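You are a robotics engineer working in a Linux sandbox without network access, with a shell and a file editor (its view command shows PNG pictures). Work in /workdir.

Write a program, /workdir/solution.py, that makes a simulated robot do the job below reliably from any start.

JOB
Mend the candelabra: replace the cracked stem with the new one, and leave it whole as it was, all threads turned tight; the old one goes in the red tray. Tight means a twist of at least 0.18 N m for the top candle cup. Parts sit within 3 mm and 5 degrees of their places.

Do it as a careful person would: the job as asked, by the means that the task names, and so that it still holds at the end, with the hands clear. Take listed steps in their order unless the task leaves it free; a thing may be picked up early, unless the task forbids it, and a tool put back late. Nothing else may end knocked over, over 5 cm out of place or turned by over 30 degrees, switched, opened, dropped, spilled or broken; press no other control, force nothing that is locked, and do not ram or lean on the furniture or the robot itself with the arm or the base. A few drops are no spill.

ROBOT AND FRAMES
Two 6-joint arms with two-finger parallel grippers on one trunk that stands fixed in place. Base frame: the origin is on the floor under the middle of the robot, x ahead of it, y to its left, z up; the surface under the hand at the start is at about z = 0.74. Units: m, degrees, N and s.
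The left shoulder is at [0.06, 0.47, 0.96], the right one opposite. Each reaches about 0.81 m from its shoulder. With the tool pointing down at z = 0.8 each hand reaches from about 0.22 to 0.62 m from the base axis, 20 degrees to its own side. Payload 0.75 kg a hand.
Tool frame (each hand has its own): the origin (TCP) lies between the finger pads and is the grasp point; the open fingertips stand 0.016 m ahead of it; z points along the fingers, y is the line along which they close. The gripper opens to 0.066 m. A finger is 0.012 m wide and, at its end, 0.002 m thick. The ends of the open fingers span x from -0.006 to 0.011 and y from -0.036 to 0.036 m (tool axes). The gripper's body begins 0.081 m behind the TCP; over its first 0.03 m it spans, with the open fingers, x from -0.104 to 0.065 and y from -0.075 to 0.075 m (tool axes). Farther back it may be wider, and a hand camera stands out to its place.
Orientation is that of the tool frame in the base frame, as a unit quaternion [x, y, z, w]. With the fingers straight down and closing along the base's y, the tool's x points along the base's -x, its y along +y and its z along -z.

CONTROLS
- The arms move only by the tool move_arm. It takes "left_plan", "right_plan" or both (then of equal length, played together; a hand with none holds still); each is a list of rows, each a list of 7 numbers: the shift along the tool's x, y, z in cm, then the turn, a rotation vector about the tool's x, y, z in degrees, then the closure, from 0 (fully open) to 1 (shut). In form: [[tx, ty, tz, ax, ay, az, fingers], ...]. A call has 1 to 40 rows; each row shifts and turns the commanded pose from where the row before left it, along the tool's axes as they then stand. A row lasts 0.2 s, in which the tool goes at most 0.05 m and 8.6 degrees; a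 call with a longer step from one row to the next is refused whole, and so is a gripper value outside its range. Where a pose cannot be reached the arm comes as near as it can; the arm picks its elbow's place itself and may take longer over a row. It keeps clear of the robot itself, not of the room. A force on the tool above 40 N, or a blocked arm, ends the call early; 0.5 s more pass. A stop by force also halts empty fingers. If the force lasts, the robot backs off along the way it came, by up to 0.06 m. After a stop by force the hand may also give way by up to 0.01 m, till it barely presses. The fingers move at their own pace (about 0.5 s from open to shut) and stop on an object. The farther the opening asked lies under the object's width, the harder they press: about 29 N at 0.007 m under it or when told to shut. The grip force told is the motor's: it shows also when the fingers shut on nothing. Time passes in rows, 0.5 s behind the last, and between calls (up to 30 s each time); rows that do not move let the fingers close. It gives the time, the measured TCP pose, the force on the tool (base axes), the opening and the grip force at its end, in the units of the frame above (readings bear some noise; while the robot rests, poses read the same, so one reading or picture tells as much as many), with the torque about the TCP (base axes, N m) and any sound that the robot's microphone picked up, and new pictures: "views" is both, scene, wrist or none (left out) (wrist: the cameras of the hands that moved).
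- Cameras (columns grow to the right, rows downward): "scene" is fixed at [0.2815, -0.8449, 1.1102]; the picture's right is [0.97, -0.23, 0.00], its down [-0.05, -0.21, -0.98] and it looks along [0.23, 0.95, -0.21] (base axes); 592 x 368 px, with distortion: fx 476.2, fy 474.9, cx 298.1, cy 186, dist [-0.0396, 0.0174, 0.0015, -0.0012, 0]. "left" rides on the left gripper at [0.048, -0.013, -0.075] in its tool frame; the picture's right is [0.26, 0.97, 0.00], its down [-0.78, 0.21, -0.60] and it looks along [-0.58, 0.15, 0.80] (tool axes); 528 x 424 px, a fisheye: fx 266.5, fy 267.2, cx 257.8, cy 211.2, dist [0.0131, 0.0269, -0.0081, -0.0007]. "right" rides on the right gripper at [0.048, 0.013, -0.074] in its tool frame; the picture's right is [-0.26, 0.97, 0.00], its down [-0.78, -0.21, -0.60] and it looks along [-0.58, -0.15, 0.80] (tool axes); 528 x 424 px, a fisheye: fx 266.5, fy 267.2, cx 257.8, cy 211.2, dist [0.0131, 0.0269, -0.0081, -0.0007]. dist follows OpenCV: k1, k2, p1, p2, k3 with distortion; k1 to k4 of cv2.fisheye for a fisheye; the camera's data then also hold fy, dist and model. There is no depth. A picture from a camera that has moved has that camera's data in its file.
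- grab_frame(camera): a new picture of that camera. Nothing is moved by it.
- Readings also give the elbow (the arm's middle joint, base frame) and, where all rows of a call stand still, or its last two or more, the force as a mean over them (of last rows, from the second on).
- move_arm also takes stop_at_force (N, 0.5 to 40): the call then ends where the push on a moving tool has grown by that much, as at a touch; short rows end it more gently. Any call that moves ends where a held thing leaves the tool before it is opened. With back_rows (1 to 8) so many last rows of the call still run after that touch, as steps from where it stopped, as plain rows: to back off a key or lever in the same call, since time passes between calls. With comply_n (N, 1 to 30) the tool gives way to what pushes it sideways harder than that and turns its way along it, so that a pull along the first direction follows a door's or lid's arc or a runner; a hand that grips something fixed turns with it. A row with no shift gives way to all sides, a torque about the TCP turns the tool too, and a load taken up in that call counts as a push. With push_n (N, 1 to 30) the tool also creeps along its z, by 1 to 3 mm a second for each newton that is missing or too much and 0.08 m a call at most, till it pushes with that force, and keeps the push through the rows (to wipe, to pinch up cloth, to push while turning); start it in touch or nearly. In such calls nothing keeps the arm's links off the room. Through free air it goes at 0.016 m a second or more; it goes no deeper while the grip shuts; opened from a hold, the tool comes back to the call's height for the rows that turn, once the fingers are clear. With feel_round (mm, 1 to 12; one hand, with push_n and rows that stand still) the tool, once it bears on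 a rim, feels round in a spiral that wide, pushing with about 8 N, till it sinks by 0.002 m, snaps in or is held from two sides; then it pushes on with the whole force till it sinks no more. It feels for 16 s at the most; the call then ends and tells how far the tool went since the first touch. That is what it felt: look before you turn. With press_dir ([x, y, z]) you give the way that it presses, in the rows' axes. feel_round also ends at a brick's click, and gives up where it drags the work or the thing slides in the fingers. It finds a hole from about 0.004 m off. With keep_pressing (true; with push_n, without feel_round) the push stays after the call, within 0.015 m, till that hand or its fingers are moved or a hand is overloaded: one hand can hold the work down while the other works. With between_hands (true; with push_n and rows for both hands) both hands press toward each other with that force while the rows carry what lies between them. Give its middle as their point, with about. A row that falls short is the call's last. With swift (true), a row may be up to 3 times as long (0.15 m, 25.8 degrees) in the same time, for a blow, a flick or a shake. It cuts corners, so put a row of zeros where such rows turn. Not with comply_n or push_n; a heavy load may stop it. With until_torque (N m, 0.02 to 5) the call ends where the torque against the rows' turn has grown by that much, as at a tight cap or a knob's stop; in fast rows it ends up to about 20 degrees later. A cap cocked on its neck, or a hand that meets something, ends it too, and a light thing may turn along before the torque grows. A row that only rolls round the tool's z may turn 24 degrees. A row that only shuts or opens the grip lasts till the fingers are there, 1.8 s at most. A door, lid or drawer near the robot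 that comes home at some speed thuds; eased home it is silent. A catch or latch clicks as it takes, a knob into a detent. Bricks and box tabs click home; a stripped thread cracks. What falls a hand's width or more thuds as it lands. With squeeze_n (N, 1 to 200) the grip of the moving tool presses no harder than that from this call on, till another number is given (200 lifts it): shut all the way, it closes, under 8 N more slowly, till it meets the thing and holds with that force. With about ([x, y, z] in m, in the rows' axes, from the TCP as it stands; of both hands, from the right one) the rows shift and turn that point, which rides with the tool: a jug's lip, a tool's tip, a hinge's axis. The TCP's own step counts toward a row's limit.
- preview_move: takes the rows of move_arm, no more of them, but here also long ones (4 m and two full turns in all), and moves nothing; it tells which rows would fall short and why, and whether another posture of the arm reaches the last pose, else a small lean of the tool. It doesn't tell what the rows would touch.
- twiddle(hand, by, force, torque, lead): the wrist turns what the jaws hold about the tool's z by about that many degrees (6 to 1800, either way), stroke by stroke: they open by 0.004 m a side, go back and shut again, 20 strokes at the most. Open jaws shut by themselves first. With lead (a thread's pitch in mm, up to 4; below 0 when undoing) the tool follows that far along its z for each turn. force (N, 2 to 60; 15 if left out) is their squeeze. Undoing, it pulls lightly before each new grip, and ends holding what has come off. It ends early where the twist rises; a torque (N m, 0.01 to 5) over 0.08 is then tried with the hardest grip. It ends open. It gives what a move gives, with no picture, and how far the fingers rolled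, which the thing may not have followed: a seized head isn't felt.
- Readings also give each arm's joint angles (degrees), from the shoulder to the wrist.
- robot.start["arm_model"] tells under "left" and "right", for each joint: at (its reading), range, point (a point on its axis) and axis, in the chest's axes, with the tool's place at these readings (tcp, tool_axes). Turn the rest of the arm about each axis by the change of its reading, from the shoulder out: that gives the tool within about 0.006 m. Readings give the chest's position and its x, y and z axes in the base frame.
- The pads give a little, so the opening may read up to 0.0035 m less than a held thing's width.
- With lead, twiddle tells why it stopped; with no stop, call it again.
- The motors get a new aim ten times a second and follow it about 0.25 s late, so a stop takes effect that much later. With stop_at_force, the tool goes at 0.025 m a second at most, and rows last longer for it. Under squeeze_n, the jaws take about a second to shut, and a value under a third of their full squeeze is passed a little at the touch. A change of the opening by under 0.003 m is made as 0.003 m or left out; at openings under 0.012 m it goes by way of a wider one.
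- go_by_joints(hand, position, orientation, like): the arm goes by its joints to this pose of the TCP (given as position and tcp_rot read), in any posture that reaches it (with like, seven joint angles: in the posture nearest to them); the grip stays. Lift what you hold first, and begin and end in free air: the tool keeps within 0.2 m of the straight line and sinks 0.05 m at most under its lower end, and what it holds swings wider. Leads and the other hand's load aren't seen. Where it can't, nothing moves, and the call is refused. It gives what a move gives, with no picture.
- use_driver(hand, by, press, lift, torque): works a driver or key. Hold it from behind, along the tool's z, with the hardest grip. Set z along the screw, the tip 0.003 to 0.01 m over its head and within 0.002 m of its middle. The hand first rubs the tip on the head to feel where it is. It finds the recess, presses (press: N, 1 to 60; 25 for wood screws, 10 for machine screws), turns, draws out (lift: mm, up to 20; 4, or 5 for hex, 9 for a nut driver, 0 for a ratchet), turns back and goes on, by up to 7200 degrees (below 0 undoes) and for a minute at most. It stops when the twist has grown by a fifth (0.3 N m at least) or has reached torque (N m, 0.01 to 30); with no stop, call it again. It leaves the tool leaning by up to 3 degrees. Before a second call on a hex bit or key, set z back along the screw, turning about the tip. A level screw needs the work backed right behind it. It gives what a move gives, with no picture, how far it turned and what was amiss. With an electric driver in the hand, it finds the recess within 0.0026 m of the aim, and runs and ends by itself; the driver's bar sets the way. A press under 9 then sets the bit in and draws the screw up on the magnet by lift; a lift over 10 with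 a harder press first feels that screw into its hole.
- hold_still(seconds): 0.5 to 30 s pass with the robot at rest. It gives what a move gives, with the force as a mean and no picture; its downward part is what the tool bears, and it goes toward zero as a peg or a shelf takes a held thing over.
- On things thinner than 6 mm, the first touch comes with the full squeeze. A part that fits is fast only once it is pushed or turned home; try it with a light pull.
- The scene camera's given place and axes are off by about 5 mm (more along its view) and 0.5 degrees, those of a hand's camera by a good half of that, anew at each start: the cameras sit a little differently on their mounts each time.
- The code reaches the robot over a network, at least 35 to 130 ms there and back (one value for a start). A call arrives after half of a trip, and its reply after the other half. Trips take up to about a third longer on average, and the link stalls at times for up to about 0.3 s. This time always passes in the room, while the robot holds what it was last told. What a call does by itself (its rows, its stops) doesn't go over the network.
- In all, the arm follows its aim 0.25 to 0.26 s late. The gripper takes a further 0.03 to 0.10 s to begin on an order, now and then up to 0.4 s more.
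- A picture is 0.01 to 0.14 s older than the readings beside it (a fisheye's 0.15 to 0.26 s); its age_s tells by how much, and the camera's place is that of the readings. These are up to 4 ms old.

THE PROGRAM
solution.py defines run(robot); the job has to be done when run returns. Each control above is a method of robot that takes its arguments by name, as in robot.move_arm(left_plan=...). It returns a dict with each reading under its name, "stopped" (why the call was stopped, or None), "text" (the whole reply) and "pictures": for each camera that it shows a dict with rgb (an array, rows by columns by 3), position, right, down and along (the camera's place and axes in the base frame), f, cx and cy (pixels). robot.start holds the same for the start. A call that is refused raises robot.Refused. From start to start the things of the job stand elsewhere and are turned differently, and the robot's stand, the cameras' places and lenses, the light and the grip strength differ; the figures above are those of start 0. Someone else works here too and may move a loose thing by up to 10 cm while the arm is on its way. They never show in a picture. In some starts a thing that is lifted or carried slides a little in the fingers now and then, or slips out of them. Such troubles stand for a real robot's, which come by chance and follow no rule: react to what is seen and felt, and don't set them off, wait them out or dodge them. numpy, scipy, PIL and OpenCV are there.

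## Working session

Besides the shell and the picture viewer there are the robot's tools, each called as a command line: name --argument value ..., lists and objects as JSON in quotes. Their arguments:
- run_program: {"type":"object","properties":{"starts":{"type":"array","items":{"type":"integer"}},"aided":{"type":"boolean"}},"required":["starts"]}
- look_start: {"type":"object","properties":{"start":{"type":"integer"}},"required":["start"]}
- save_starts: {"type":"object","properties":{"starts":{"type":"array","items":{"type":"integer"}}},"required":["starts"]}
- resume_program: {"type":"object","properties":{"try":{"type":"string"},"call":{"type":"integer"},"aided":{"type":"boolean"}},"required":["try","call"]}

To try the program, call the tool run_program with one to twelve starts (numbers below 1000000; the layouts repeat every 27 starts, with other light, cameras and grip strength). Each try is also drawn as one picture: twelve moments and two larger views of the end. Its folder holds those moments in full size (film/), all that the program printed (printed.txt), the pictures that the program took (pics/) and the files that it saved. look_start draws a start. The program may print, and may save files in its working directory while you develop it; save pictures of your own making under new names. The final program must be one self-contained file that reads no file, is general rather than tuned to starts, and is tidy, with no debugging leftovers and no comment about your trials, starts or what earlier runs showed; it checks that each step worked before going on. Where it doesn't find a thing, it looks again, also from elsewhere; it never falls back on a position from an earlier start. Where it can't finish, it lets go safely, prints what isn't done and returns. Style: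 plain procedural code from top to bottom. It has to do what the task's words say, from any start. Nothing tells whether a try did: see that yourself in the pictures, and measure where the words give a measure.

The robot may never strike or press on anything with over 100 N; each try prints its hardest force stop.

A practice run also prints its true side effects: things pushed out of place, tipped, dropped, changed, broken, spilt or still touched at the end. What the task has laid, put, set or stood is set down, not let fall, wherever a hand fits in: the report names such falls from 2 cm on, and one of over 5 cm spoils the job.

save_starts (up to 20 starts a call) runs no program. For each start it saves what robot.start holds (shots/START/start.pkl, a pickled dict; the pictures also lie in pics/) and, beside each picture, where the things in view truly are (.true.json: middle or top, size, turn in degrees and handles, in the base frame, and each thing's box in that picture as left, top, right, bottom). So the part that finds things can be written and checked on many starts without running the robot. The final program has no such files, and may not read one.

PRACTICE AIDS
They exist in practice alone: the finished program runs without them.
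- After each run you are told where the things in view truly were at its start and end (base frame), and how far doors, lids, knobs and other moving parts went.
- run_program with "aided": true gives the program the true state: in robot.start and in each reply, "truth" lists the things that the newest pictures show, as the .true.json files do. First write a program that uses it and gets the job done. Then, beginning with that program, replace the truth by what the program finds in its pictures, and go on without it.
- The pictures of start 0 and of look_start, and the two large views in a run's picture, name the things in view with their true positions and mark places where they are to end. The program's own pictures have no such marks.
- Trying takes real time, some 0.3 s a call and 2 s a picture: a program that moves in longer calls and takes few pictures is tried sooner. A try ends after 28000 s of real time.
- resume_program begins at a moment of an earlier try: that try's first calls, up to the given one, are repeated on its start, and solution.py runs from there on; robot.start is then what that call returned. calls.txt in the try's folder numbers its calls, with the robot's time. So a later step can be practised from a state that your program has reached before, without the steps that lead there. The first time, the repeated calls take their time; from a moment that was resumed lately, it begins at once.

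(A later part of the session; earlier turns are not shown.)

```bash
cd /workdir && cat src/b_vision.py
```

```text
# ---------------------------------------------------------------- shapes (in mm, as unions of convex pieces)

def solid(points, colour):
    points = np.array(points, float) * MM
    return Record(points=points, planes=np.unique(ConvexHull(points).equations.round(5), axis=0), colour=colour)


def lathed(profile, colour, sides=36, x=0.0):
    """A solid of revolution from (radius, height) pairs."""
    angles = np.arange(sides) * 2 * np.pi / sides
    return solid([(x + r * np.cos(a), r * np.sin(a), z) for r, z in profile for a in angles], colour)


def tube(a, b, radius):
    """A brass tube between two (x, z) points."""
    ball = [radius * rot_z(i * np.pi / 4) @ rot_y(j * np.pi / 4) @ UP for i in range(8) for j in range(5)]
    return solid([point + (x, 0, z) for x, z in (a, b) for point in ball], "brass")


def branch(side):
    """One arm of the arm piece with its saucer and candle cup."""
    bends = [(side * x, z) for x, z in [(13, 12), (34, 14), (49, 3), (66, 3), (75, 11), (76, 23)]]
    return [lathed([(21, 24.8), (20.7, 27)], "brass", 24, 76 * side),
            lathed([(14.1, 27), (14.1, 44)], "brass", 24, 76 * side),
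            lathed([(14.1, 44), (15.4, 46.9)], "brass", 24, 76 * side)] + [tube(a, b, 3.9) for a, b in zip(bends, bends[1:])]


def placed(shape, pos, rot=UPRIGHT):
    """A shape moved to a pose."""
    result = []
    for piece in shape:
        normals = piece.planes[:, :3] @ rot.T
        result.append(Record(points=piece.points @ rot.T + pos, colour=piece.colour,
                             planes=np.column_stack([normals, piece.planes[:, 3] - normals @ pos])))
    return result


TABLE = 0.74
ROD_HEIGHT = 185 * MM
FOOT = [lathed([(57.6, 0), (58, 1.4), (58, 3.5), (57.6, 6), (44, 12), (22, 19)], "brass", 48),
        lathed([(14.4, 22), (16.3, 25), (16.1, 28)], "brass")]
ROD = [lathed([(4, 28), (4, 185)], "steel", 24)]
STEM = [lathed([(11.5, 0), (18.3, 6), (23.7, 15), (25.9, 25), (26, 33), (25.3, 43), (21, 52), (16, 59.5), (11.2, 65)],
               "blue")]
COLLAR = [lathed([(15.6, 0), (17.7, 1.5), (17.7, 12.5), (15.8, 14)], "brass")]
ARMS = [lathed([(14.6, 0), (14.6, 24)], "brass")] + branch(1) + branch(-1)
BALL = [lathed([(10.2, 0), (16.2, 4.5), (19.2, 10), (19.9, 16), (19, 22), (15.6, 27.5), (9.8, 32)], "white")]
PAN = [lathed([(25.8, 0), (27.8, 1.2), (27.8, 10.8), (25.8, 12)], "brass", 12)]
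CUP = [lathed([(10.6, 0), (12.1, 1.2), (12.1, 12)], "brass"),
       lathed([(12.1, 12), (14.1, 14), (14.1, 33)], "brass"),
       lathed([(14.1, 33), (15.3, 36)], "brass")]
FINGER_END = np.array([(-1.2, 0, 16), (5.8, 0.1, 16.4), (-1, 2, 16), (8.9, 0.3, 16.7),
                       (-26.1, 6.8, -54), (17.1, 3.2, -32), (18.7, 21.3, -32), (-12, 22, -54)])
FINGER_ROOT = np.array([(17, 3, -32), (19, 22, -32), (30, 4, -46), (30, 36, -46), (30, 4, -62), (30, 36, -62),
                        (-26, 7, -54), (-26, 30, -62)])
FINGERS = {side: [solid(points * (1, side, 1), "dark") for points in (FINGER_END, FINGER_ROOT)] for side in (1, -1)}


# ---------------------------------------------------------------- pictures

def look(arm):
    """A picture of the arm's camera with what is needed to measure in it."""
    picture = arm.robot.grab_frame(camera=arm.name)["pictures"][arm.name]
    return as_view(arm, picture)


def as_view(arm, picture):
    rgb = picture["rgb"].astype(np.float32)
    rgb *= 150 / max(np.percentile(rgb[::4, ::4, 1], 75), 10)
    smooth = cv2.GaussianBlur(rgb, (0, 0), 0.6)
    opponent = smooth @ np.array([[1, 1, 1], [1.5, -1.5, 0], [1.2, 1.2, -2.4]], np.float32).T / 3
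    view = Record(arm=arm, q=arm.q.copy(), gap=arm.gap, picture=picture, smooth=smooth, opponent=opponent, maps={})
    place_camera(view)
    return view


def place_camera(view):
    """Work out where the camera and the fingers were, by the arm's present calibration."""
    arm = view.arm
    view.tcp, view.tool = chain(arm, view.q + arm.offset)[:2]
    view.pos, view.rot = view.tcp + view.tool @ arm.eye, view.tool @ arm.eye_rot
    view.fingers = fingers_at(view.tcp, view.tool, view.gap)


def fingers_at(pos, rot, gap):
    return [piece for side in (1, -1) for piece in placed(FINGERS[side], pos + side * gap / 2 * rot[:, 1], rot)]


def fisheye_gain(picture, angle):
    k, square = picture["dist"], angle * angle
    return 1 + square * (k[0] + square * (k[1] + square * (k[2] + square * k[3])))


def project(view, points):
    """Pixels of points in the base frame."""
    picture, local = view.picture, (points - view.pos) @ view.rot
    off_axis = np.hypot(local[..., 0], local[..., 1]) + 1e-12
    angle = np.minimum(np.arctan2(off_axis, local[..., 2]), 1.6)
    scale = angle * fisheye_gain(picture, angle) / off_axis
    return local[..., :2] * scale[..., None] * (picture["f"], picture["fy"]) + (picture["cx"], picture["cy"])


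def camera_rays(picture, pixels):
    """Unit rays of pixels in the camera's own axes."""
    flat = (pixels - (picture["cx"], picture["cy"])) / (picture["f"], picture["fy"])
    angle = bent = norm(flat) + 1e-12
    for _ in range(8):
        angle = bent / fisheye_gain(picture, angle)
    return np.concatenate([flat * (np.sin(angle) / bent)[..., None], np.cos(angle)[..., None]], axis=-1)


def in_picture(view, pixels):
    rows, columns = view.smooth.shape[:2]
    centred = norm(pixels - (view.picture["cx"], view.picture["cy"])) < 1.08 * view.picture["f"]
    return centred & (pixels > 4).all(-1) & (pixels < (columns - 5, rows - 5)).all(-1)


def sample(image, pixels):
    """Image values at a 2-D array of pixels."""
    return cv2.remap(image, pixels.astype(np.float32), None, cv2.INTER_LINEAR, borderMode=cv2.BORDER_REPLICATE)


def tints(view):
    """Log ratios red to green and green to blue of each pixel."""
    logs = np.log(cv2.GaussianBlur(view.smooth, (0, 0), 0.8) + 6)
    return logs[..., :2] - logs[..., 1:]


def colour_map(view, colour):
    """How well each pixel fits a colour, from 0 to 1, judged against the table's tint."""
    if colour not in view.maps:
        def above(value, edge, width):
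            return np.clip(0.5 + (value - edge) / width, 0, 1)
        red, yellow = np.moveaxis(tints(view) - view.arm.table_tint, -1, 0)
        light = view.smooth.max(axis=2)
        if colour == "brass":
            fit = above(yellow, 0.3, 0.3) * above(-red, -0.55, 0.2)
        elif colour == "blue":
            fit = above(-yellow, 0.55, 0.25)
        elif colour == "red":
            fit = above(red, 0.45, 0.2) * above(-yellow, -0.1, 0.2)
        elif colour == "wood":
            fit = above(-abs(red), -0.1, 0.06) * above(-abs(yellow - 0.03), -0.15, 0.08) * above(light, 70, 20)
        elif colour == "dark":
            fit = above(-light, -70, 30)
        else:
            fit = above(-red - yellow, 0.12, 0.12) * above(yellow, -0.55, 0.2) * above(light, 45, 30)
        view.maps[colour] = fit.astype(np.float32)
    return view.maps[colour]


def edge_map(view):
    """Edge direction of each pixel as a doubled-angle vector, near length 1 on a clear edge."""
    if "edges" not in view.maps:
        gx, gy = (cv2.Sobel(view.opponent, cv2.CV_32F, *order, scale=1 / 8) for order in ((1, 0), (0, 1)))
        xx, yy, xy = (cv2.GaussianBlur((a * b).sum(axis=2), (0, 0), 0.9) for a, b in ((gx, gx), (gy, gy), (gx, gy)))
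        view.maps["edges"] = np.dstack([xx - yy, 2 * xy]) / (xx + yy + 12)[..., None]
    return view.maps["edges"]


# ---------------------------------------------------------------- fitting shapes to pictures

def hidden(eye, points, piece, margin):
    """Which points lie in or behind a convex piece, seen from the eye."""
    middle = piece.points.mean(axis=0)
    result = norm(np.cross(unit(points - eye), middle - eye)) < norm(piece.points - middle).max() + margin
    rate = (points[result] - eye) @ piece.planes[:, :3].T + 1e-15
    crossing = -(piece.planes[:, :3] @ eye + piece.planes[:, 3] - margin) / rate
    enters = np.where(rate < 0, crossing, 0).max(axis=1, initial=0)
    result[result] = enters < np.where(rate > 0, crossing, 1).min(axis=1, initial=1)
    return result


def outline(view, shape, blockers=(), spacing=2.5):
    """Visible silhouette of a placed shape: points, their pixels, outward normals and colours."""
    points, tangents, owner = [], [], []
    for index, piece in enumerate(shape):
        rays = piece.points - view.pos
        ahead = unit(rays.mean(axis=0))
        right = unit(np.cross(view.rot[:, 1], ahead))
        flat = rays @ np.column_stack([right, np.cross(ahead, right)]) / np.maximum(rays @ ahead, MM)[:, None]
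        loop = cv2.convexHull((1000 * flat).astype(np.float32), returnPoints=False).ravel()
        loop = np.r_[loop, loop[0]]
        length = np.r_[0, np.cumsum(norm(np.diff(unit(rays[loop]), axis=0)))] * view.picture["f"]
        part, side = np.modf(np.interp(np.arange(spacing / 2, length[-1], spacing), length, np.arange(len(loop))))
        a, b = piece.points[loop[side.astype(int)]], piece.points[loop[side.astype(int) + 1]]
        points.append(a + (b - a) * part[:, None])
        tangents.append(unit(b - a))
        owner.append(np.full(len(a), index))
    points, tangents, owner = map(np.concatenate, (points, tangents, owner))
    pixels = project(view, points)
    normals = unit(project(view, points + 1e-5 * tangents) - pixels)[:, ::-1] * (1, -1)
    seen = in_picture(view, pixels)
    for index, piece in enumerate(shape):
        seen &= (owner == index) | ~hidden(view.pos, points, piece, 0.4 * MM)
    for piece in [*blockers, *view.fingers]:
        seen &= ~hidden(view.pos, points, piece, 1 * MM)
    colours = np.array([piece.colour for piece in shape])[owner]
    return Record(points=points[seen], pixels=pixels[seen], normals=normals[seen], colours=colours[seen])


def match_scores(view, line, shifts):
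    """How well an outline fits the picture's edges and colours at each of some shifts."""
    if len(line.points) < 12:
        return np.zeros(len(shifts))
    pixels = project(view, line.points + shifts[:, None])
    nx, ny = line.normals.T
    edge = (sample(edge_map(view), pixels) * np.column_stack([nx * nx - ny * ny, 2 * nx * ny])).sum(axis=2)
    inside = np.zeros_like(edge)
    for colour in set(line.colours):
        own = line.colours == colour
        inside[:, own] = sample(colour_map(view, colour), pixels[:, own] - 2.5 * line.normals[own])
    return ((np.maximum(edge, -0.2) * (0.3 + 0.5 * inside) + 0.2 * inside) * in_picture(view, pixels)).mean(axis=1)


def edge_offsets(view, line, reach):
    """For each outline point, the distance in pixels along its normal to the best edge, and that edge's weight."""
    steps = np.arange(-reach - 1, reach + 1.01, 0.5)
    across = line.pixels[:, None] + line.normals[:, None] * steps[:, None]
    along = (line.normals[:, ::-1] * (1, -1))[:, None]
    profile = sum(sample(view.opponent, across + k * along) for k in (-1.2, 0, 1.2)) / 3
    slope = norm(profile[:, 2:] - profile[:, :-2])
    before, here, after = slope[:, :-2], slope[:, 1:-1], slope[:, 2:]
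    peak = (here >= before) & (here > after)
    best = np.arange(len(peak)), (peak * np.sqrt(here) / (1 + (steps[2:-2] / reach) ** 2)).argmax(axis=1)
    between = (after - before)[best] / np.maximum((2 * here - before - after)[best], 1e-6)
    return steps[2:-2][best[1]] + 0.25 * np.clip(between, -1, 1), peak[best] * np.clip((here[best] - 1.5) / 4, 0, 1)


def refine(views, shape, pos, rot, slack, blockers=(), reaches=(4, 3, 2, 2, 2)):
    """Pull a shape's pose onto the edges in the views; slack holds its expected error in shift and turn."""
    moved = np.zeros(6)
    prior = 1 / np.square(slack)
    for reach in reaches:
        normal, pull, support = np.diag(prior), -prior * moved, []
        for view in views:
            line = outline(view, placed(shape, pos, rot), blockers)
            if len(line.points) < 12:
                continue
            offset, weight = edge_offsets(view, line, reach)
            slope = ((project(view, line.points + 1e-5 * np.eye(3)[:, None]) - line.pixels) * line.normals).sum(2).T / 1e-5
            slope = np.hstack([slope, np.cross(line.points - pos, slope)])
            support.extend(weight * (abs(offset) < 1))
            weight = weight / (1 + (offset / (0.4 * reach)) ** 2) ** 2
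            normal += slope.T @ (slope * weight[:, None])
            pull += slope.T @ (offset * weight)
        change = np.linalg.solve(normal, pull)
        moved += change
        pos, rot = pos + change[:3], turned(change[3:]) @ rot
    score = np.mean([match_scores(v, outline(v, placed(shape, pos, rot), blockers), np.zeros((1, 3)))[0] for v in views])
    return Record(pos=pos, rot=rot, score=score, support=np.mean(support) if support else 0.0, count=len(support))


def best_shift(view, shape, pos, rot, span, rise, blockers):
    """The shift of a shape, within span sideways and rise in height, at which it fits the view best."""
    line = outline(view, placed(shape, pos, rot), blockers, spacing=4)
    if len(line.points) < 12:
        return 0.0, pos
    middle = line.points.mean(axis=0)
    distance, ahead = norm(middle - view.pos), unit(middle - view.pos)
    across = unit(np.cross(ahead, UP))
    pitch = 1.8 * distance / view.picture["f"]
    deep = pitch * distance / norm(np.cross(line.points - middle, ahead)).max()
    extent = np.hypot(span, rise)
    ticks = [size * np.arange(-int(extent / size), int(extent / size) + 1) for size in (pitch, pitch, min(deep, 2 * rise))]
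    shifts = np.stack(np.meshgrid(*ticks), axis=-1).reshape(-1, 3) @ np.array([across, np.cross(across, ahead), ahead])
    shifts = shifts[(norm(shifts * FLAT) <= span) & (abs(shifts[:, 2]) <= rise)]
    scores = np.concatenate([match_scores(view, line, shifts[k:k + 2000]) for k in range(0, len(shifts), 2000)])
    return scores.max(), pos + shifts[scores.argmax()]


def locate(view, shape, pos, rots=(UPRIGHT,), span=8 * MM, rise=3 * MM, lean=0.3 * DEG, blockers=()):
    """Find a shape near a pose; rots lists the orientations to try."""
    trials = [(*best_shift(view, shape, pos, rot, span, rise, blockers), rot) for rot in rots]
    _, pos, rot = max(trials, key=lambda trial: trial[0])
    return refine([view], shape, pos, rot, [span, span, rise, lean, lean, 5 * DEG], blockers)


# ---------------------------------------------------------------- calibration

def calibrate_mount(arm, views):
    """Find where the camera sits on the hand from the outline of the fingers."""
    steady = as_view(arm, dict(views[0].picture, rgb=np.max([view.smooth for view in views], axis=0)))
    steady.pos, steady.rot, steady.fingers = arm.eye, arm.eye_rot, []
    fingers = fingers_at(np.zeros(3), UPRIGHT, views[0].gap)
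    ends, roots = fingers[::2], placed(fingers[1::2], 4 * MM * UP)
    _, shift = best_shift(steady, ends, np.zeros(3), UPRIGHT, 12 * MM, 10 * MM, roots)
    fit = refine([steady], ends, shift, UPRIGHT, [3 * MM] * 3 + [0.25 * DEG] * 3, placed(roots, shift))
    if fit.support < 0.6:
        raise GiveUp("the %s camera does not show its fingers" % arm.name)
    arm.eye, arm.eye_rot = fit.rot.T @ (arm.eye - fit.pos), fit.rot.T @ arm.eye_rot


def features(view):
    """Rays and descriptors of the distinct spots of the room in a view."""
    dark = cv2.morphologyEx((view.smooth.max(axis=2) < 65).astype(np.uint8), cv2.MORPH_OPEN, np.ones((5, 5)))
    grey = np.clip(view.smooth.mean(axis=2), 0, 255).astype(np.uint8)
    spots, marks = cv2.SIFT_create(900, contrastThreshold=0.015).detectAndCompute(grey, 1 - cv2.dilate(dark, np.ones((13, 13))))
    if len(spots) < 2:
        return np.zeros((2, 3)), np.zeros((2, 128))
    rays = camera_rays(view.picture, np.array([spot.pt for spot in spots]) - 0.25)
    return rays, np.sqrt(marks / marks.sum(axis=1, keepdims=True))


def shared_rays(one, other):
    """Rays of the spots that two views both show."""
    distance = 2 - 2 * one[1] @ other[1].T
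    order = np.argsort(distance, axis=1)
    index, first, second = np.arange(len(distance)), order[:, 0], order[:, 1]
    clear = (distance[index, first] < 0.6 * distance[index, second]) & (distance.argmin(axis=0)[first] == index)
    a, b = one[0][clear], other[0][first[clear]]
    if len(a) < 15:
        return a[:0], b[:0]
    _, agree = cv2.findEssentialMat(a[:, :2] / a[:, 2:], b[:, :2] / b[:, 2:], np.eye(3), cv2.RANSAC, 0.999, 0.005)
    agree = np.zeros(len(a), bool) if agree is None or agree.sum() < 14 else agree.ravel() > 0
    return a[agree], b[agree]


def calibrate_joints(arms, views, sightings=()):
    """Find the joint offsets at which rays to the same spots meet and all sightings of one upright thing agree.

    A sighting is (view, shape, fit). Returns the share of rays that meet, and the thing's place.
    """
    for view in views:
        if "spots" not in view.maps:
            view.maps["spots"] = features(view)
    pairs = [(i, j, *shared_rays(views[i].maps["spots"], views[j].maps["spots"])) for i in range(len(views)) for j in range(i)]
    one, other = (np.concatenate([np.full(len(pair[2]), pair[k]) for pair in pairs]) for k in (0, 1))
    rays_one, rays_other = (np.concatenate([pair[k] for pair in pairs]) for k in (2, 3))
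    traces = []
    for view, shape, fit in sightings:
        line = outline(view, placed(shape, fit.pos, fit.rot), spacing=4)
        traces.append((view, (line.points - fit.pos) @ fit.rot @ rot_z(-bearing(fit.rot[:, 0])), line))

    def camera(view, x):
        first = 0 if view.arm is arms[0] else 6
        pos, rot = chain(view.arm, view.q + x[first:first + 6] * DEG)[:2]
        return Record(picture=view.picture, pos=pos + rot @ view.arm.eye, rot=rot @ view.arm.eye_rot)

    def misses(x):
        cameras = [camera(view, x) for view in views]
        eyes, axes = np.array([c.pos for c in cameras]), np.array([c.rot for c in cameras])
        base = unit(eyes[one] - eyes[other])
        a, b = np.einsum("nij,nj->ni", axes[one], rays_one), np.einsum("nij,nj->ni", axes[other], rays_other)
        gap = (np.cross(a, b) * base).sum(axis=1) / np.hypot(norm(np.cross(a, base)), norm(np.cross(b, base)))
        off_line = [((project(camera(view, x), points + x[12:] * MM) - line.pixels) * line.normals).sum(axis=1) / 2
                    for view, points, line in traces]
        return np.concatenate([gap * views[0].picture["f"], *off_line])

    def costs(x, scale):
        miss = misses(x)
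        return np.r_[np.sign(miss) * np.sqrt(np.log1p((miss / scale) ** 2)), x[:12] / 3, (x[14] - TABLE / MM) / 0.5]

    place = np.median([fit.pos for _, _, fit in sightings], axis=0) if sightings else TABLE * UP
    x = np.r_[arms[0].offset / DEG, arms[1].offset / DEG, place / MM]
    for scale in (8, 2, 0.7):
        x = least_squares(costs, x, args=(scale,), ftol=1e-4).x
    for arm, offset in zip(arms, x[:12].reshape(2, 6) * DEG):
        arm.posture, arm.offset = arm.posture + offset - arm.offset, offset
        arm.pos, arm.rot = chain(arm, arm.q + offset)[:2]
    for view in views:
        place_camera(view)
    return np.sum(abs(misses(x)[:len(one)]) < 1) / max(len(one), 200), x[12:] * MM
```

```bash
cd /workdir && cat dev/build.sh dev/wrap.py dev/offline.py dev/fits.py dev/e4.py dev/e5.py; ls runs
```

```text
#!/bin/bash
# usage: build.sh "extra files" [replay_run upto]
cd /workdir
cat src/a_arm.py src/b_vision.py $1 > solution.py
if [ -n "$2" ]; then echo "REPLAY = ('$2', $3)" >> solution.py; else echo "REPLAY = ()" >> solution.py; fi
cat dev/wrap.py >> solution.py
python3 -m py_compile solution.py


# ======== dev wrapper: logging and replay
import sys as _sys, pickle as _pk, time as _time, traceback as _tb
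class _Stop(BaseException): pass
class _Robot:
    def __init__(self, robot, replay=None, upto=0):
        self._r = robot; self.log = []; self.n = 0; self.upto = upto
        self.old = _pk.load(open('/workdir/runs/%s/log.pkl' % replay, 'rb')) if replay else None
        self.start = self.old[0][2] if replay else dict(robot.start)
        self.log.append(('start', {}, self.start)); self.last = self.start
        self.Refused = robot.Refused if robot else type('Refused', (Exception,), {})
    def __getattr__(self, name):
        def call(**kw):
            if self.n < self.upto and self.n + 1 < len(self.old):
                nm, k, r = self.old[self.n + 1]
                if nm != name or [a for a in k if 'plan' in a] != [a for a in kw if 'plan' in a] or k.get('camera') != kw.get('camera'):
                    print('REPLAY MISMATCH at', self.n + 1, nm, name); raise _Stop()
            elif self._r is None: raise _Stop()
            else: r = dict(getattr(self._r, name)(**kw))
            self.n += 1; self.log.append((name, kw, r))
            if 'time_s' in r: self.last = r
            if r.get('truth'): self.truth = {t['name']: t for t in r['truth']}
            extra = [l for l in r['text'].split('\n') if not l.startswith(('left', 'right', 'time_s', 'chest', 'taken'))]
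            if r.get('stopped') or extra: say('!!', r.get('stopped'), extra)
            return r
        return call
def say(*a):
    print('[%d %.0fs]' % (_R.n, _R.last['time_s']), *a)
def mm(v): return (np.asarray(v)*1000).round(1)
def dg(v): return (np.asarray(v)/DEG).round(2)
def _hook(name, fn):
    if name not in globals(): return
    orig = globals()[name]
    def f(*a, **k):
        r = orig(*a, **k); fn(r, *a, **k); return r
    globals()[name] = f
_FITS = []
def _on_refine(r, views, shape, pos, rot, slack, blockers=(), **k):
    _FITS.append((_R.n, [(v.picture['rgb'], outline(v, placed(shape, r.pos, r.rot), blockers).pixels) for v in views]))
    say('  fit#%d' % (len(_FITS)-1), ''.join(v.arm.name[0] for v in views), '%s%d' % (shape[0].colour, len(shape)), mm(r.pos), 'tilt', dg(r.rot[:2, 2]).round(1), 'yaw %.0f sc %.2f sup %.2f n %d' % (bearing(r.rot[:, 0])/DEG, r.score, r.support, r.count))
_hook('refine', _on_refine)
_hook('follow', lambda r, arm, path, **k: say('    mv', arm.name[0], len(path)-1, mm(arm.pos), 'err', mm(arm.pos-chain(arm, path[-1])[0]), 'dq', dg(posture_now(arm)-path[-1]), 'q', dg(arm.q).round(0), 'F', arm.force.round(1), 'gap', mm(arm.gap)))
_hook('set_gap', lambda r, arm, gap, **k: say('    gap', arm.name[0], mm(gap), '->', mm(arm.gap), mm(arm.pos)))
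_hook('calibrate_joints', lambda r, arms, views: say('calib', r, [dg(a.offset) for a in arms]))
_run = run
def run(robot, replay=REPLAY):
    global _R
    np.set_printoptions(suppress=True, precision=3, linewidth=220)
    _R = _Robot(robot, *replay); t0 = _time.time(); out = _sys.stdout
    if robot: _sys.stdout = open('out.txt', 'w', buffering=1)
    try: _run(_R)
    except _Stop: pass
    except Exception: out.write(_tb.format_exc()[-700:])
    finally:
        _sys.stdout = out
        if robot:
            _pk.dump(_R.log, open('log.pkl', 'wb'))
            idx = {id(p['rgb']): (i, c) for i, e in enumerate(_R.log) for c, p in e[2].get('pictures', {}).items()}
            _pk.dump([(n, [(idx.get(id(im), im), px) for im, px in vs]) for n, vs in _FITS], open('fits.pkl', 'wb'))
            print(''.join([l for l in open('out.txt') if not l.startswith('[')][-3:])[-400:], 'real %.0f s cpu %.0f' % (_time.time()-t0, _time.process_time()))
# usage: offline.py run [upto]  -- replays a logged run through the current solution.py
import sys, glob, os, runpy, pickle
d = os.path.basename(glob.glob('/workdir/runs/%s*' % sys.argv[1])[0])
G = {}; exec(compile(open('/workdir/solution.py').read(), 'solution.py', 'exec'), G)
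G['run'](None, (d, int(sys.argv[2]) if len(sys.argv) > 2 else 10**6))
idx = {id(p['rgb']): (i, c) for i, e in enumerate(G['_R'].log) for c, p in e[2].get('pictures', {}).items()}
pickle.dump([(n, [(idx.get(id(im), im), px) for im, px in vs]) for n, vs in G['_FITS']], open('/workdir/runs/%s/fits.pkl' % d, 'wb'))
# usage: fits.py run cols scale idx...   (idx: fit number, or cN for the picture of call N)
import sys, pickle, numpy as np, cv2
def draw(im, px, label, half=None):
    im = np.clip(im, 0, 255).astype(np.uint8)
    if len(px): c = (px.min(0)+px.max(0))/2; r = half or np.ptp(px, axis=0).max()/2*1.15+15
    else: c = np.array([im.shape[1]/2, im.shape[0]/2]); r = half or im.shape[1]/2
    s = 290/r*(-1 if im.shape[1] == 528 else 1); M = np.array([[s, 0, 290-c[0]*s], [0, s, 290-c[1]*s]])
    out = cv2.warpAffine(im, M, (580, 580), flags=cv2.INTER_CUBIC)
    for p in px@M[:, :2].T+M[:, 2]: cv2.circle(out, (int(round(p[0])), int(round(p[1]))), 1, (0, 255, 0), -1)
    cv2.putText(out, label, (5, 24), 0, 0.8, (255, 255, 0), 2); return out
def sheet(ims, cols, scale):
    while len(ims) % cols: ims.append(np.zeros_like(ims[0]))
    W = np.vstack([np.hstack(ims[i:i+cols]) for i in range(0, len(ims), cols)])
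    cv2.imwrite('/workdir/dev/m.png', cv2.resize(W, None, fx=scale, fy=scale, interpolation=cv2.INTER_AREA)[..., ::-1])
if __name__ == '__main__':
    import glob
    d = glob.glob('/workdir/runs/%s*' % sys.argv[1])[0]; L = pickle.load(open(d+'/log.pkl', 'rb')); F = pickle.load(open(d+'/fits.pkl', 'rb')); ims = []
    for a in sys.argv[4:]:
        if a[0] in 'cz':
            for c, p in L[int(a[1:])][2]['pictures'].items(): ims.append(draw(p['rgb'], np.zeros((0, 2)), a, 110 if a[0] == 'z' else None))
        else:
            for im, px in F[int(a)][1]: ims.append(draw(L[im[0]][2]['pictures'][im[1]]['rgb'] if isinstance(im, tuple) else im, px, a))
    sheet(ims, int(sys.argv[2]), float(sys.argv[3]))
SURVEY = {"left": [(0.36, -62, 1.06, 72), (0.40, -20, 1.06, 78), (0.36, -5, 1.04, 55), (0.34, -42, 1.02, 48)],
          "right": [(0.44, 66, 1.06, 76), (0.40, 28, 1.06, 66), (0.46, 52, 1.02, 46)]}
def run(robot):
    left, right = arms = [new_arm(robot, name) for name in ("left", "right")]
    views = []
    for arm in (right, left):
        own = [as_view(arm, robot.start["pictures"][arm.name])]
        for radius, angle, height, pitch in SURVEY[arm.name]:
            pos = at_height(arm.shoulder + radius * heading(angle * DEG), height)
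            glide(arm, pos, facing(arm, pos, pitch * DEG))
            own.append(look(arm))
        arm.table_tint = np.zeros(2)
        calibrate_mount(arm, own)
        views += own
    calibrate_joints(arms, views)
    c = np.array([t for t in robot.start['truth'] if t['name'] == 'candelabra foot'][0]['centre']); c[2] = 0.74
    shape = FOOT + placed(STEM, 28*MM*UP) + placed(COLLAR, 93*MM*UP) + placed(BALL, 131*MM*UP) + placed(PAN, 163*MM*UP) + placed(CUP, 175*MM*UP)
    for arm in (right, left):
        for back, z, pitch in [(0.08, 0.99, 62), (0.16, 0.92, 38)]:
            pos = at_height(c - back*unit((c-arm.shoulder)*FLAT), z)
            while stretch(arm, pos, facing(arm, pos, pitch*DEG)) > 0.57: pos -= 0.01*unit((c-arm.shoulder)*FLAT)
            glide(arm, pos, facing(arm, pos, pitch*DEG)); views.append(look(arm))
    for k in range(2):
        for arm in arms:
            v = [v for v in views if v.arm is arm][1]
            arm.table_tint = np.median(sample(tints(v), project(v, np.mgrid[0.3:0.6:0.01, -0.2:0.3:0.01, 0.74:0.75:1].T[0])).reshape(-1, 2), axis=0); say(arm.table_tint)
        fits = [(v, shape, locate(v, shape, c, span=25*MM, rise=12*MM, lean=2*DEG)) for v in views]
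        if k == 0: calibrate_joints(arms, views, [f for f in fits if f[2].score > 0.4])
    more(robot, left, right, c, shape)
def tr(right, names=('candelabra foot', 'brass arm piece', 'brass drip pan', 'top candle cup')):
    v = look(right)
    say('TRUTH', [(n.split()[-1], _R.truth[n]['centre'], _R.truth[n]['yaw'], _R.truth[n]['tilt']) for n in names if n in _R.truth]); return v
def roll(arm, by, step=20, **k):
    n = int(np.ceil(abs(by)/step)); e = np.eye(6)[5]*by*DEG
    arm.posture = arm.posture+e
    r = send(arm, [arm.aim+e*(i+1)/n for i in range(n)], **k); say('roll', by, 'q5', dg(arm.q[5]), dg(arm.aim[5]), mm(arm.pos), 'F', arm.force, 'T', arm.torque, 'gap', mm(arm.gap))
def more(robot, left, right, c, shape):
    arm = left
    pos = at_height(c, 0.985); glide(arm, at_height(arm.pos, 1.0)); glide(arm, pos, facing(arm, pos, 90*DEG, 60*DEG))
    v = look(arm); f = locate(v, shape, c); f = locate(v, CUP, f.pos+175*MM*UP)
    pos = at_height(f.pos, 0.947); glide(arm, pos, step=0.012); settle(arm, pos, 1*MM)
    v = look(arm); f = locate(v, CUP, f.pos)
    set_gap(arm, 0); v = look(arm); f = locate(v, CUP, f.pos); tr(right)
    for a in (-5, -5, -5): roll(arm, a)
    tr(right); roll(arm, -30); tr(right)
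    glide(arm, arm.pos+0.02*UP, step=0.005, learn=False); tr(right); v = look(arm); f = locate(v, CUP, f.pos, rise=20*MM)
    for dz in (0.01, -0.01):
        q = joints_near(arm, chain(arm, arm.aim)[0]+dz*UP*2, chain(arm, arm.aim)[1], arm.aim); send(arm, [(q+arm.aim)/2, q, q, q, q]); say(mm(arm.pos), arm.force, dg(arm.aim-arm.q))
    tr(right)
003_start1
004_start1
004_start2
005_start2
006_start11
```

```bash
cd /workdir && sed -i "s/_hook('calibrate_joints', lambda r, arms, views:/_hook('calibrate_joints', lambda r, arms, views, *a:/" dev/wrap.py && dev/build.sh "dev/e4.py dev/e5.py"; time python3 dev/offline.py 006 22 2>&1 | grep -v "mv " | cut -c1-200 | tail -40
```

```text
[6 9s]   fit#0 r dark2 [ 1.  -5.5  6. ] tilt [-0.  -0.1] yaw -0 sc 0.93 sup 0.96 n 237
[14 21s]   fit#1 l dark2 [-1.  -0.3  2.3] tilt [-0.1 -0.3] yaw 0 sc 0.91 sup 0.93 n 263
[14 21s] calib (np.float64(0.9543838862559242), array([0.  , 0.  , 0.74])) [array([ 0.9 , -0.21, -1.17, -2.52,  2.15,  2.13]), array([ 0.83, -1.2 ,  0.42, -1.86, -0.11, -0.13])]
[22 35s] [0.156 0.251]
[22 35s] [0.174 0.252]
[22 35s]   fit#2 r brass9 [398.5 102.  737.2] tilt [ 0.9 -0.6] yaw 1 sc 0.71 sup 0.77 n 81
[22 35s]   fit#3 r brass9 [396.5  94.9 746.4] tilt [0.3 0.3] yaw -1 sc 0.68 sup 0.94 n 221
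[22 35s]   fit#4 r brass9 [395.2  96.7 746.9] tilt [0.  0.1] yaw 1 sc 0.64 sup 0.91 n 137
[22 35s]   fit#5 r brass9 [396.7  95.5 747.2] tilt [-0. -0.] yaw 1 sc 0.66 sup 0.86 n 188
[22 35s]   fit#6 l brass9 [396.   96.2 746.4] tilt [-0.2 -0. ] yaw -4 sc 0.59 sup 0.86 n 195
[22 35s]   fit#7 l brass9 [401.9  94.  741.8] tilt [-1.  -0.1] yaw -1 sc 0.60 sup 0.76 n 180
[22 35s]   fit#8 l brass9 [396.4  97.6 746.9] tilt [-0.4 -0.1] yaw -0 sc 0.64 sup 0.89 n 234
[22 35s]   fit#9 l brass9 [398.  98. 740.] tilt [0. 0.] yaw 0 sc 0.00 sup 0.00 n 0
[22 35s]   fit#10 l brass9 [397.1  96.6 746.3] tilt [-0.2 -0.4] yaw 0 sc 0.52 sup 0.78 n 234
[22 35s]   fit#11 r brass9 [397.3  96.8 749. ] tilt [-0.2 -0.2] yaw -1 sc 0.70 sup 0.81 n 349
[22 35s]   fit#12 r brass9 [398.8  97.7 747.3] tilt [-0.1 -0.1] yaw 1 sc 0.65 sup 0.82 n 324
[22 35s]   fit#13 l brass9 [397.4  96.  746. ] tilt [-0.3 -0.2] yaw -1 sc 0.64 sup 0.80 n 347
[22 35s]   fit#14 l brass9 [392.  87. 745.] tilt [0.1 0.4] yaw -1 sc 0.59 sup 0.81 n 322
[22 35s] calib (np.float64(0.8130609718353451), array([0.397, 0.099, 0.74 ])) [array([ 1.27, -0.17, -0.09, -2.64,  1.19,  2.26]), array([ 0.97, -0.31,  0.63, -2.  , -1.03,  0.05])]
[22 35s] [0.157 0.252]
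[22 35s] [0.174 0.252]
[22 35s]   fit#15 r brass9 [396.1  98.1 742.2] tilt [-0.4 -0.2] yaw -0 sc 0.73 sup 0.88 n 82
[22 35s]   fit#16 r brass9 [397.6  97.7 738.9] tilt [0.2 0.4] yaw -1 sc 0.67 sup 0.94 n 223
[22 35s]   fit#17 r brass9 [397.5  98.  740. ] tilt [0.2 0.2] yaw 0 sc 0.64 sup 0.91 n 137
[22 35s]   fit#18 r brass9 [396.6  97.4 740.4] tilt [0.1 0. ] yaw 0 sc 0.66 sup 0.86 n 188
[22 35s]   fit#19 l brass9 [396.8  98.2 740.5] tilt [-0.  -0.1] yaw -4 sc 0.59 sup 0.85 n 195
[22 35s]   fit#20 l brass9 [396.3  99.7 741.7] tilt [-0.3 -0.2] yaw -2 sc 0.61 sup 0.86 n 185
[22 35s]   fit#21 l brass9 [397.   99.4 741.2] tilt [-0.2 -0.1] yaw -0 sc 0.64 sup 0.89 n 234
[22 35s]   fit#22 l brass9 [398.  98. 740.] tilt [0. 0.] yaw 0 sc 0.00 sup 0.00 n 0
[22 35s]   fit#23 l brass9 [398.4  98.8 738.9] tilt [-0.1 -0.4] yaw 1 sc 0.52 sup 0.74 n 235
[22 35s]   fit#24 r brass9 [397.3  98.6 740.1] tilt [-0.  -0.2] yaw 0 sc 0.70 sup 0.80 n 352
[22 35s]   fit#25 r brass9 [396.8  98.5 740.2] tilt [0.1 0. ] yaw 2 sc 0.64 sup 0.81 n 325
[22 35s]   fit#26 l brass9 [399.   98.1 739.4] tilt [-0.5  0.2] yaw -1 sc 0.64 sup 0.73 n 347
[22 35s]   fit#27 l brass9 [391.4  93.2 740.2] tilt [0.2 0.3] yaw -1 sc 0.59 sup 0.81 n 322
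real	0m9.163s
user	0m11.777s
sys	0m0.606s
```

```bash
cd /workdir && python3 dev/offline.py 006 22 2>&1 | grep "mv " | cut -c1-220 | tail -4; python3 - <<'E'
import pickle
L=pickle.load(open('/workdir/runs/006_start11/log.pkl','rb'))
for i in (19,20,21,22): print(L[i][0], L[i][2]['text'][:900]); print()
print([t for t in L[0][2]['truth'] if 'foot' in t['name']])
E
python3 dev/fits.py 006 2 0.8 26 27
```

```text
[15 27s]     mv r 7 [356.4  29.8 985. ] err [-0.6  0.5 -5. ] dq [ 0.13  0.49 -0.01 -0.18  0.05  0.36] q [59. 29. 69.  2. 56.  0.] F [-0.1 -0.8 -0.1] gap 65.9
[17 30s]     mv r 9 [315.6 -37.4 921.6] err [-0.6  2.1  1.6] dq [ 0.17  0.03 -0.13 -0.67 -0.37  0.46] q [ 58.  13. 119.  -1.  -4.   3.] F [ 1.7  3.  -0.7] gap 65.9
[19 32s]     mv l 4 [343.2 157.2 988.1] err [-1.  -0.1 -1.9] dq [-0.15  0.06  0.26  0.13 -0.19 -0.3 ] q [-49.  -3. 113.   3.  41.  -2.] F [ 0.1 -0.5 -0.3] gap 65.9
[21 35s]     mv l 8 [288.8 214.7 920.6] err [-1.6 -1.7  0.6] dq [-0.45 -0.08 -0.08 -0.64  0.16  0.57] q [-49. -14. 153.   1. -12.  -1.] F [ 1.1 -1.6 -1.7] gap 65.9
move_arm time_s: 31.6
left_position: [0.3433, 0.1557, 0.9826]
left_tcp_rot: [0.393, 0.885, -0.09, 0.231]
left_force: [0.1, -0.5, -0.3]
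left_torque: [0.03, 0.08, 0.06]
left_finger_gap: 0.0659
left_gripper_force: 0.1
left_joint angles: [48.8, -2.5, 0.0, 113.0, -2.7, 41.0, 2.4]
left_elbow: [0.09, 0.4352, 1.2619]
right_position: [0.3227, -0.0406, 0.9136]
right_tcp_rot: [-0.428, 0.792, 0.219, 0.376]
right_force: [1.1, 1.7, -1.3]
right_torque: [0.07, -0.08, 0.04]
right_finger_gap: 0.0659
right_gripper_force: 0.0
right_joint angles: [58.5, 12.8, 0.0, 119.4, -1.0, -3.8, 2.7]
right_elbow: [0.1251, -0.364, 1.2392]
left joints allow a turn about the tool's z of: [170.0, -170.0]
chest position: [0.0, 0.0002, 0.9599]
chest axes: [[1.0, 0.0, 0.0], [0.0, 1.0, 0.0], [0.0, 0.0, 1.0]]

grab_frame taken

move_arm time_s: 34.6
left_position: [0.2819, 0.2121, 0.9179]
left_tcp_rot: [0.375, 0.813, -0.186, 0.404]
left_force: [1.1, -1.6, -1.7]
left_torque: [-0.02, -0.03, 0.0]
left_finger_gap: 0.0659
left_gripper_force: 0.0
left_joint angles: [49.2, -14.1, 0.0, 153.2, -1.2, -11.8, 0.9]
left_elbow: [0.0499, 0.4821, 1.2652]
right_position: [0.3226, -0.0408, 0.9136]
right_tcp_rot: [-0.428, 0.792, 0.219, 0.376]
right_force: [1.0, 1.2, -1.5]
right_torque: [0.08, -0.08, -0.01]
right_finger_gap: 0.0659
right_gripper_force: 0.0
right_joint angles: [58.5, 12.8, 0.0, 119.4, -0.9, -3.7, 2.6]
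right_elbow: [0.1251, -0.364, 1.2392]
left joints allow a turn about the tool's z of: [180.0, -170.0]
chest position: [0.0, 0.0002, 0.9599]
chest axes: [[1.0, 0.0, 0.0], [0.0, 1.0, 0.0], [0.0, 0.0, 1.0]]

grab_frame taken

[{'name': 'candelabra foot', 'centre': [0.398, 0.098, 0.833], 'size': [0.116, 0.116, 0.186], 'yaw': -41.0, 'tilt': 0, 'foot_top_z': [0.74, 0.925]}]
```

View /workdir/dev/m.png

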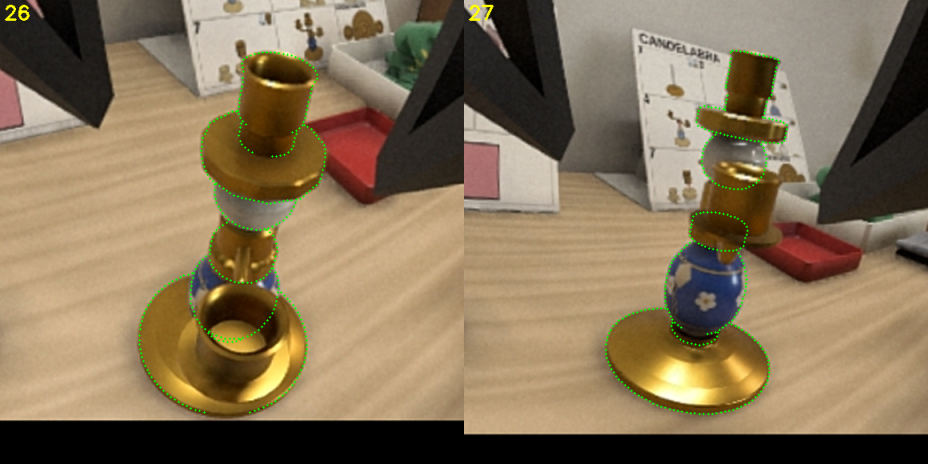

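```bash
cd /workdir && python3 - <<'E'
import pickle
L=pickle.load(open('/workdir/runs/006_start11/log.pkl','rb'))
for i,e in enumerate(L):
    if e[2].get('truth'): print(i,[ (t['centre'],t['yaw']) for t in e[2]['truth'] if 'foot' in t['name']], [p.get('age_s') for p in e[2]['pictures'].values()])
E
tail -n +40 runs/006_start11/out.txt | cut -c1-190 | head -40
```

```text
0 [([0.398, 0.098, 0.833], -41.0)] [0.034, 0.254, 0.2]
1 [([0.398, 0.098, 0.833], -41.0)] []
2 [([0.398, 0.098, 0.833], -41.0)] [0.248]
3 [([0.398, 0.098, 0.833], -41.0)] []
4 [([0.398, 0.098, 0.833], -41.0)] [0.25]
5 [([0.398, 0.098, 0.833], -41.0)] []
6 [([0.398, 0.098, 0.833], -41.0)] [0.227]
7 [([0.398, 0.098, 0.833], -41.0)] []
8 [([0.398, 0.098, 0.833], -41.0)] [0.202]
9 [([0.398, 0.098, 0.833], -41.0)] []
10 [([0.398, 0.098, 0.833], -41.0)] [0.19]
11 [([0.398, 0.098, 0.833], -41.0)] []
12 [([0.398, 0.098, 0.833], -41.0)] [0.191]
13 [([0.398, 0.098, 0.833], -41.0)] []
14 [([0.398, 0.098, 0.833], -41.0)] [0.202]
15 [([0.398, 0.098, 0.833], -41.0)] []
16 [([0.398, 0.098, 0.833], -41.0)] [0.242]
17 [([0.398, 0.098, 0.833], -41.0)] []
18 [([0.398, 0.098, 0.833], -41.0)] [0.25]
19 [([0.398, 0.098, 0.833], -41.0)] []
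20 [([0.398, 0.098, 0.833], -41.0)] [0.2]
21 [([0.398, 0.098, 0.833], -41.0)] []
22 [([0.398, 0.098, 0.833], -41.0)] [0.178]
23 [([0.398, 0.098, 0.833], -41.0)] []
24 [([0.398, 0.098, 0.833], -41.0)] []
25 [([0.398, 0.098, 0.833], -41.0)] []
26 [([0.398, 0.098, 0.833], -41.0)] []
27 [([0.398, 0.098, 0.833], -41.0)] []
28 [([0.398, 0.098, 0.833], -41.0)] []
29 [([0.398, 0.098, 0.833], -41.0)] []
30 [([0.398, 0.098, 0.833], -41.0)] []
31 [([0.398, 0.098, 0.833], -41.0)] []
32 [([0.398, 0.098, 0.833], -41.0)] []
33 [([0.398, 0.098, 0.833], -41.0)] []
34 [([0.398, 0.098, 0.833], -41.0)] []
35 [([0.398, 0.098, 0.833], -41.0)] []
36 [([0.398, 0.098, 0.833], -41.0)] []
37 [([0.398, 0.098, 0.833], -41.0)] []
38 [([0.398, 0.098, 0.833], -41.0)] []
39 [([0.398, 0.098, 0.833], -41.0)] []
40 [([0.398, 0.098, 0.833], -41.0)] []
41 [([0.398, 0.098, 0.833], -41.0)] []
42 [([0.398, 0.098, 0.833], -41.0)] []
43 [([0.398, 0.098, 0.833], -41.0)] []
44 [([0.398, 0.098, 0.833], -41.0)] []
45 [([0.398, 0.098, 0.833], -41.0)] []
46 [([0.398, 0.098, 0.833], -41.0)] []
47 [([0.398, 0.098, 0.833], -41.0)] []
48 [([0.398, 0.098, 0.833], -41.0)] []
49 [([0.398, 0.098, 0.833], -41.0)] []
50 [([0.398, 0.098, 0.833], -41.0)] []
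51 [([0.398, 0.098, 0.833], -41.0)] []
52 [([0.398, 0.098, 0.833], -41.0)] []
53 [([0.398, 0.098, 0.833], -41.0)] []
54 [([0.398, 0.098, 0.833], -41.0)] []
55 [([0.398, 0.098, 0.833], -41.0)] []
56 [([0.398, 0.098, 0.833], -41.0)] []
57 [([0.398, 0.098, 0.833], -41.0)] []
58 [([0.398, 0.098, 0.833], -41.0)] []
59 [([0.398, 0.098, 0.833], -41.0)] []
60 [([0.398, 0.098, 0.833], -41.0)] []
61 [([0.398, 0.098, 0.833], -41.0)] []
[22 35s]   fit#22 l brass9 [398.  98. 740.] tilt [0. 0.] yaw 0 sc 0.00 sup 0.00 n 0
[22 35s]   fit#23 l brass9 [396.3 105.  729.3] tilt [-0.3 -0.3] yaw -3 sc 0.51 sup 0.78 n 238
[22 35s]   fit#24 r brass9 [395.1  99.2 731.5] tilt [0.  0.1] yaw -2 sc 0.70 sup 0.79 n 353
[22 35s]   fit#25 r brass9 [392.6  96.9 733.5] tilt [0.2 0. ] yaw -3 sc 0.64 sup 0.84 n 325
[22 35s]   fit#26 l brass9 [395.3 105.3 730.2] tilt [-0.2 -0.1] yaw -2 sc 0.64 sup 0.81 n 344
[22 35s]   fit#27 l brass9 [387.  102.7 733.5] tilt [0.  0.2] yaw -0 sc 0.59 sup 0.81 n 322
[23 42s]     mv l 4 [ 282.6  230.  1000.9] err [0.6 1.3 0.9] dq [ 0.18 -0.31  0.26  0.37 -0.38 -0.09] q [-49. -30. 143.   4.  14.  -3.] F [-0.3  0.6 -0.3] gap 65.9
[24 44s]     mv l 6 [ 399.3   97.2 1001.2] err [ 1.3 -0.8  1.2] dq [-0.01  0.2  -0.67  0.59  0.76 -0.31] q [-49.   4. 108.   3.  17.  -3.] F [-0.2  0.5 -0.1] gap 65.9
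[25 45s]     mv l 1 [398.5  98.1 999.2] err [ 0.5  0.1 -0.8] dq [ 0.03  0.12 -0.06  0.1   0.04 -0.17] q [-49.   4. 109.   3.  17.  -3.] F [ 1.6 -0.5  0.5] gap 65.9
[25 45s] target (2, 0, 0)
[26 46s]     mv l 1 [ 398.9   97.  1000.8] err [-1.1 -1.   0.8] dq [-0.13 -0.08 -0.02 -0.36 -0.01  0.36] q [-49.   4. 108.   3.  17.  -2.] F [-0.7  1.3 -1.3] gap 65.9
[27 48s]     mv l 1 [399.   97.3 998.7] err [-1.  -0.7 -1.3] dq [-0.14  0.13 -0.03  0.06  0.17 -0.18] q [-49.   5. 108.   3.  17.  -3.] F [ 0.5 -1.   1.3] gap 65.9
[28 49s]     mv l 1 [ 400.2   96.9 1000.3] err [ 0.2 -1.1  0.3] dq [-0.07  0.11 -0.11  0.01 -0.16 -0.12] q [-49.   5. 108.   3.  17.  -3.] F [ 0.9 -2.3  1.9] gap 65.9
[29 50s]     mv l 1 [399.1  98.2 997.9] err [-0.9  0.2 -2.1] dq [-0.06  0.08  0.19 -0.06 -0.02  0.14] q [-49.   4. 109.   3.  17.  -3.] F [ 0.  -0.1 -0.1] gap 65.9
[30 51s]     mv l 1 [401.1  98.5 999.4] err [ 1.1  0.5 -0.6] dq [ 0.03  0.12 -0.03  1.01 -0.09 -1.15] q [-49.   5. 108.   4.  17.  -4.] F [ 1.5 -2.2 -0.9] gap 65.9
[30 51s] target (0, -1.5, 0)
[31 53s]     mv l 1 [397.7  97.1 997.6] err [-0.3  0.5 -2.4] dq [ 0.01  0.13  0.2   0.06 -0.09 -0.08] q [-50.   4. 109.   4.  17.  -4.] F [ 0.3 -1.2 -0.3] gap 65.9
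[32 54s]     mv l 1 [398.2  95.8 999.8] err [ 0.2 -0.7 -0.2] dq [ 0.    0.13 -0.16 -0.38  0.09  0.3 ] q [-50.   4. 108.   4.  17.  -4.] F [ 1.4 -2.2  0.8] gap 65.9
[33 55s]     mv l 1 [397.8  96.2 999.9] err [-0.2 -0.3 -0.1] dq [-0.02  0.04 -0.11 -0.15  0.22  0.15] q [-50.   4. 108.   4.  17.  -4.] F [1.  0.1 0.2] gap 65.9
[33 55s] target (-1, 1, 0)
[34 56s]     mv l 1 [ 397.    98.  1000.7] err [ 0.  -1.   0.7] dq [-0.12  0.05 -0.16  0.39 -0.01 -0.65] q [-50.   4. 109.   4.  17.  -4.] F [ 0.6 -2.7  0.1] gap 65.9
[35 58s]     mv l 1 [ 397.4   99.  1000.2] err [ 0.4 -0.   0.2] dq [-0.05  0.02 -0.04  0.74 -0.02 -1.06] q [-50.   4. 109.   5.  17.  -6.] F [-0.3  0.  -0.2] gap 65.9
[36 60s]     mv l 4 [ 397.5   99.3 1019.8] err [ 0.1  0.3 -0.5] dq [ 0.02  0.01  0.09  0.08 -0.11 -0.38] q [-50.   2. 107.   5.  21.  -5.] F [-0.3  0.   1.1] gap 65.9
[37 61s]     mv l 3 [ 396.8   99.  1009.7] err [-0.7 -0.3 -0.1] dq [-0.   -0.03  0.03 -0.65  0.03  0.39] q [-49.   3. 108.   4.  19.  -5.] F [-0.2 -0.9 -0.6] gap 65.9
[38 63s]     mv l 2 [397.6  99.1 999.8] err [0.8 0.1 0.1] dq [ 0.1   0.06 -0.08 -0.15 -0.02  0.56] q [-49.   4. 109.   4.  17.  -5.] F [ 0.7 -0.7 -0.7] gap 65.9
[39 64s]     mv l 1 [397.7  98.7 995.9] err [ 0.1 -0.4  1.1] dq [ 0.07 -0.04 -0.1  -1.01  0.03  0.87] q [-49.   4. 109.   3.  16.  -4.] F [ 2.  -2.9  0.8] gap 65.9
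[40 65s]     mv l 1 [396.8  99.6 989.6] err [-0.8  1.  -0.4] dq [ 0.04 -0.18  0.28 -0.43 -0.04  0.4 ] q [-49.   5. 110.   2.  15.  -3.] F [-0.2  0.7  0.2] gap 65.9
[41 69s]     mv l 11 [400.5 100.1 989.7] err [ 2.5  2.1 -0.3] dq [ 0.1   0.12 -0.14  0.69  0.1  -0.74] q [-49.  31.  57.   3.  91.  -3.] F [ 0.4 -0.8  1.1] gap 65.9
[42 70s]     mv l 1 [398.6  98.8 989.5] err [ 0.6  0.8 -0.5] dq [ 0.08  0.04  0.03  0.09  0.03 -0.3 ] q [-50.  31.  57.   4.  91.  -3.] F [-2.5  3.6 -2.3] gap 65.9
[43 71s]     mv l 1 [400.1  98.9 991.2] err [2.1 0.9 1.2] dq [ 0.12  0.02 -0.27  0.34  0.06 -0.03] q [-50.  31.  57.   4.  92.  -4.] F [0.1 0.1 0.1] gap 65.9
[44 72s]     mv l 1 [398.   99.4 989.8] err [ 0.   1.3 -0.2] dq [ 0.02  0.01  0.02  0.21  0.26 -0.21] q [-50.  31.  57.   4.  92.  -4.] F [-3.8  3.4 -3.1] gap 65.9
[45 74s]     mv l 1 [397.7  98.3 988.8] err [-0.3  0.3 -1.2] dq [-0.12  0.12  0.05  0.28  0.1  -0.28] q [-50.  31.  57.   4.  92.  -4.] F [-2.4  1.5 -2.3] gap 65.9
[45 74s] target (2, 0, 0)
[46 75s]     mv l 1 [400.6  99.1 989.1] err [ 0.6  1.1 -0.9] dq [ 0.    0.02  0.15  0.34 -0.03 -0.41] q [-50.  31.  56.   5.  92.  -4.] F [-2.4  2.  -0.8] gap 65.9
[47 76s]     mv l 1 [401.1  98.7 989.9] err [ 1.1  0.7 -0.1] dq [ 0.1   0.05 -0.06  0.13 -0.   -0.33] q [-50.  31.  56.   5.  92.  -5.] F [ 0.4  0.4 -1. ] gap 65.9
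[48 78s]     mv l 1 [400.6  98.2 989.8] err [ 0.6  0.2 -0.2] dq [ 0.06  0.07 -0.07  0.01 -0.   -0.2 ] q [-50.  31.  56.   5.  92.  -5.] F [-0.6  0.1 -1.3] gap 65.9
[49 79s]     mv l 1 [400.8  98.3 989.9] err [ 0.8  0.3 -0.1] dq [ 0.06  0.06 -0.08  0.08 -0.02 -0.29] q [-50.  31.  56.   5.  92.  -5.] F [-1.9  1.9 -2.4] gap 65.9
[50 80s]     mv l 1 [400.   97.7 990.3] err [ 0.  -0.3  0.3] dq [-0.06  0.02 -0.09  0.09  0.02 -0.38] q [-50.  31.  56.   5.  92.  -6.] F [-2.7  3.1 -2. ] gap 65.9
[50 80s] target (0, -1.5, 0)
[51 81s]     mv l 1 [396.9  95.4 990.2] err [-1.1 -1.1  0.2] dq [-0.2   0.05 -0.12  0.05  0.1  -0.32] q [-51.  31.  56.   5.  92.  -6.] F [-0.8  0.9 -1.1] gap 65.9
```

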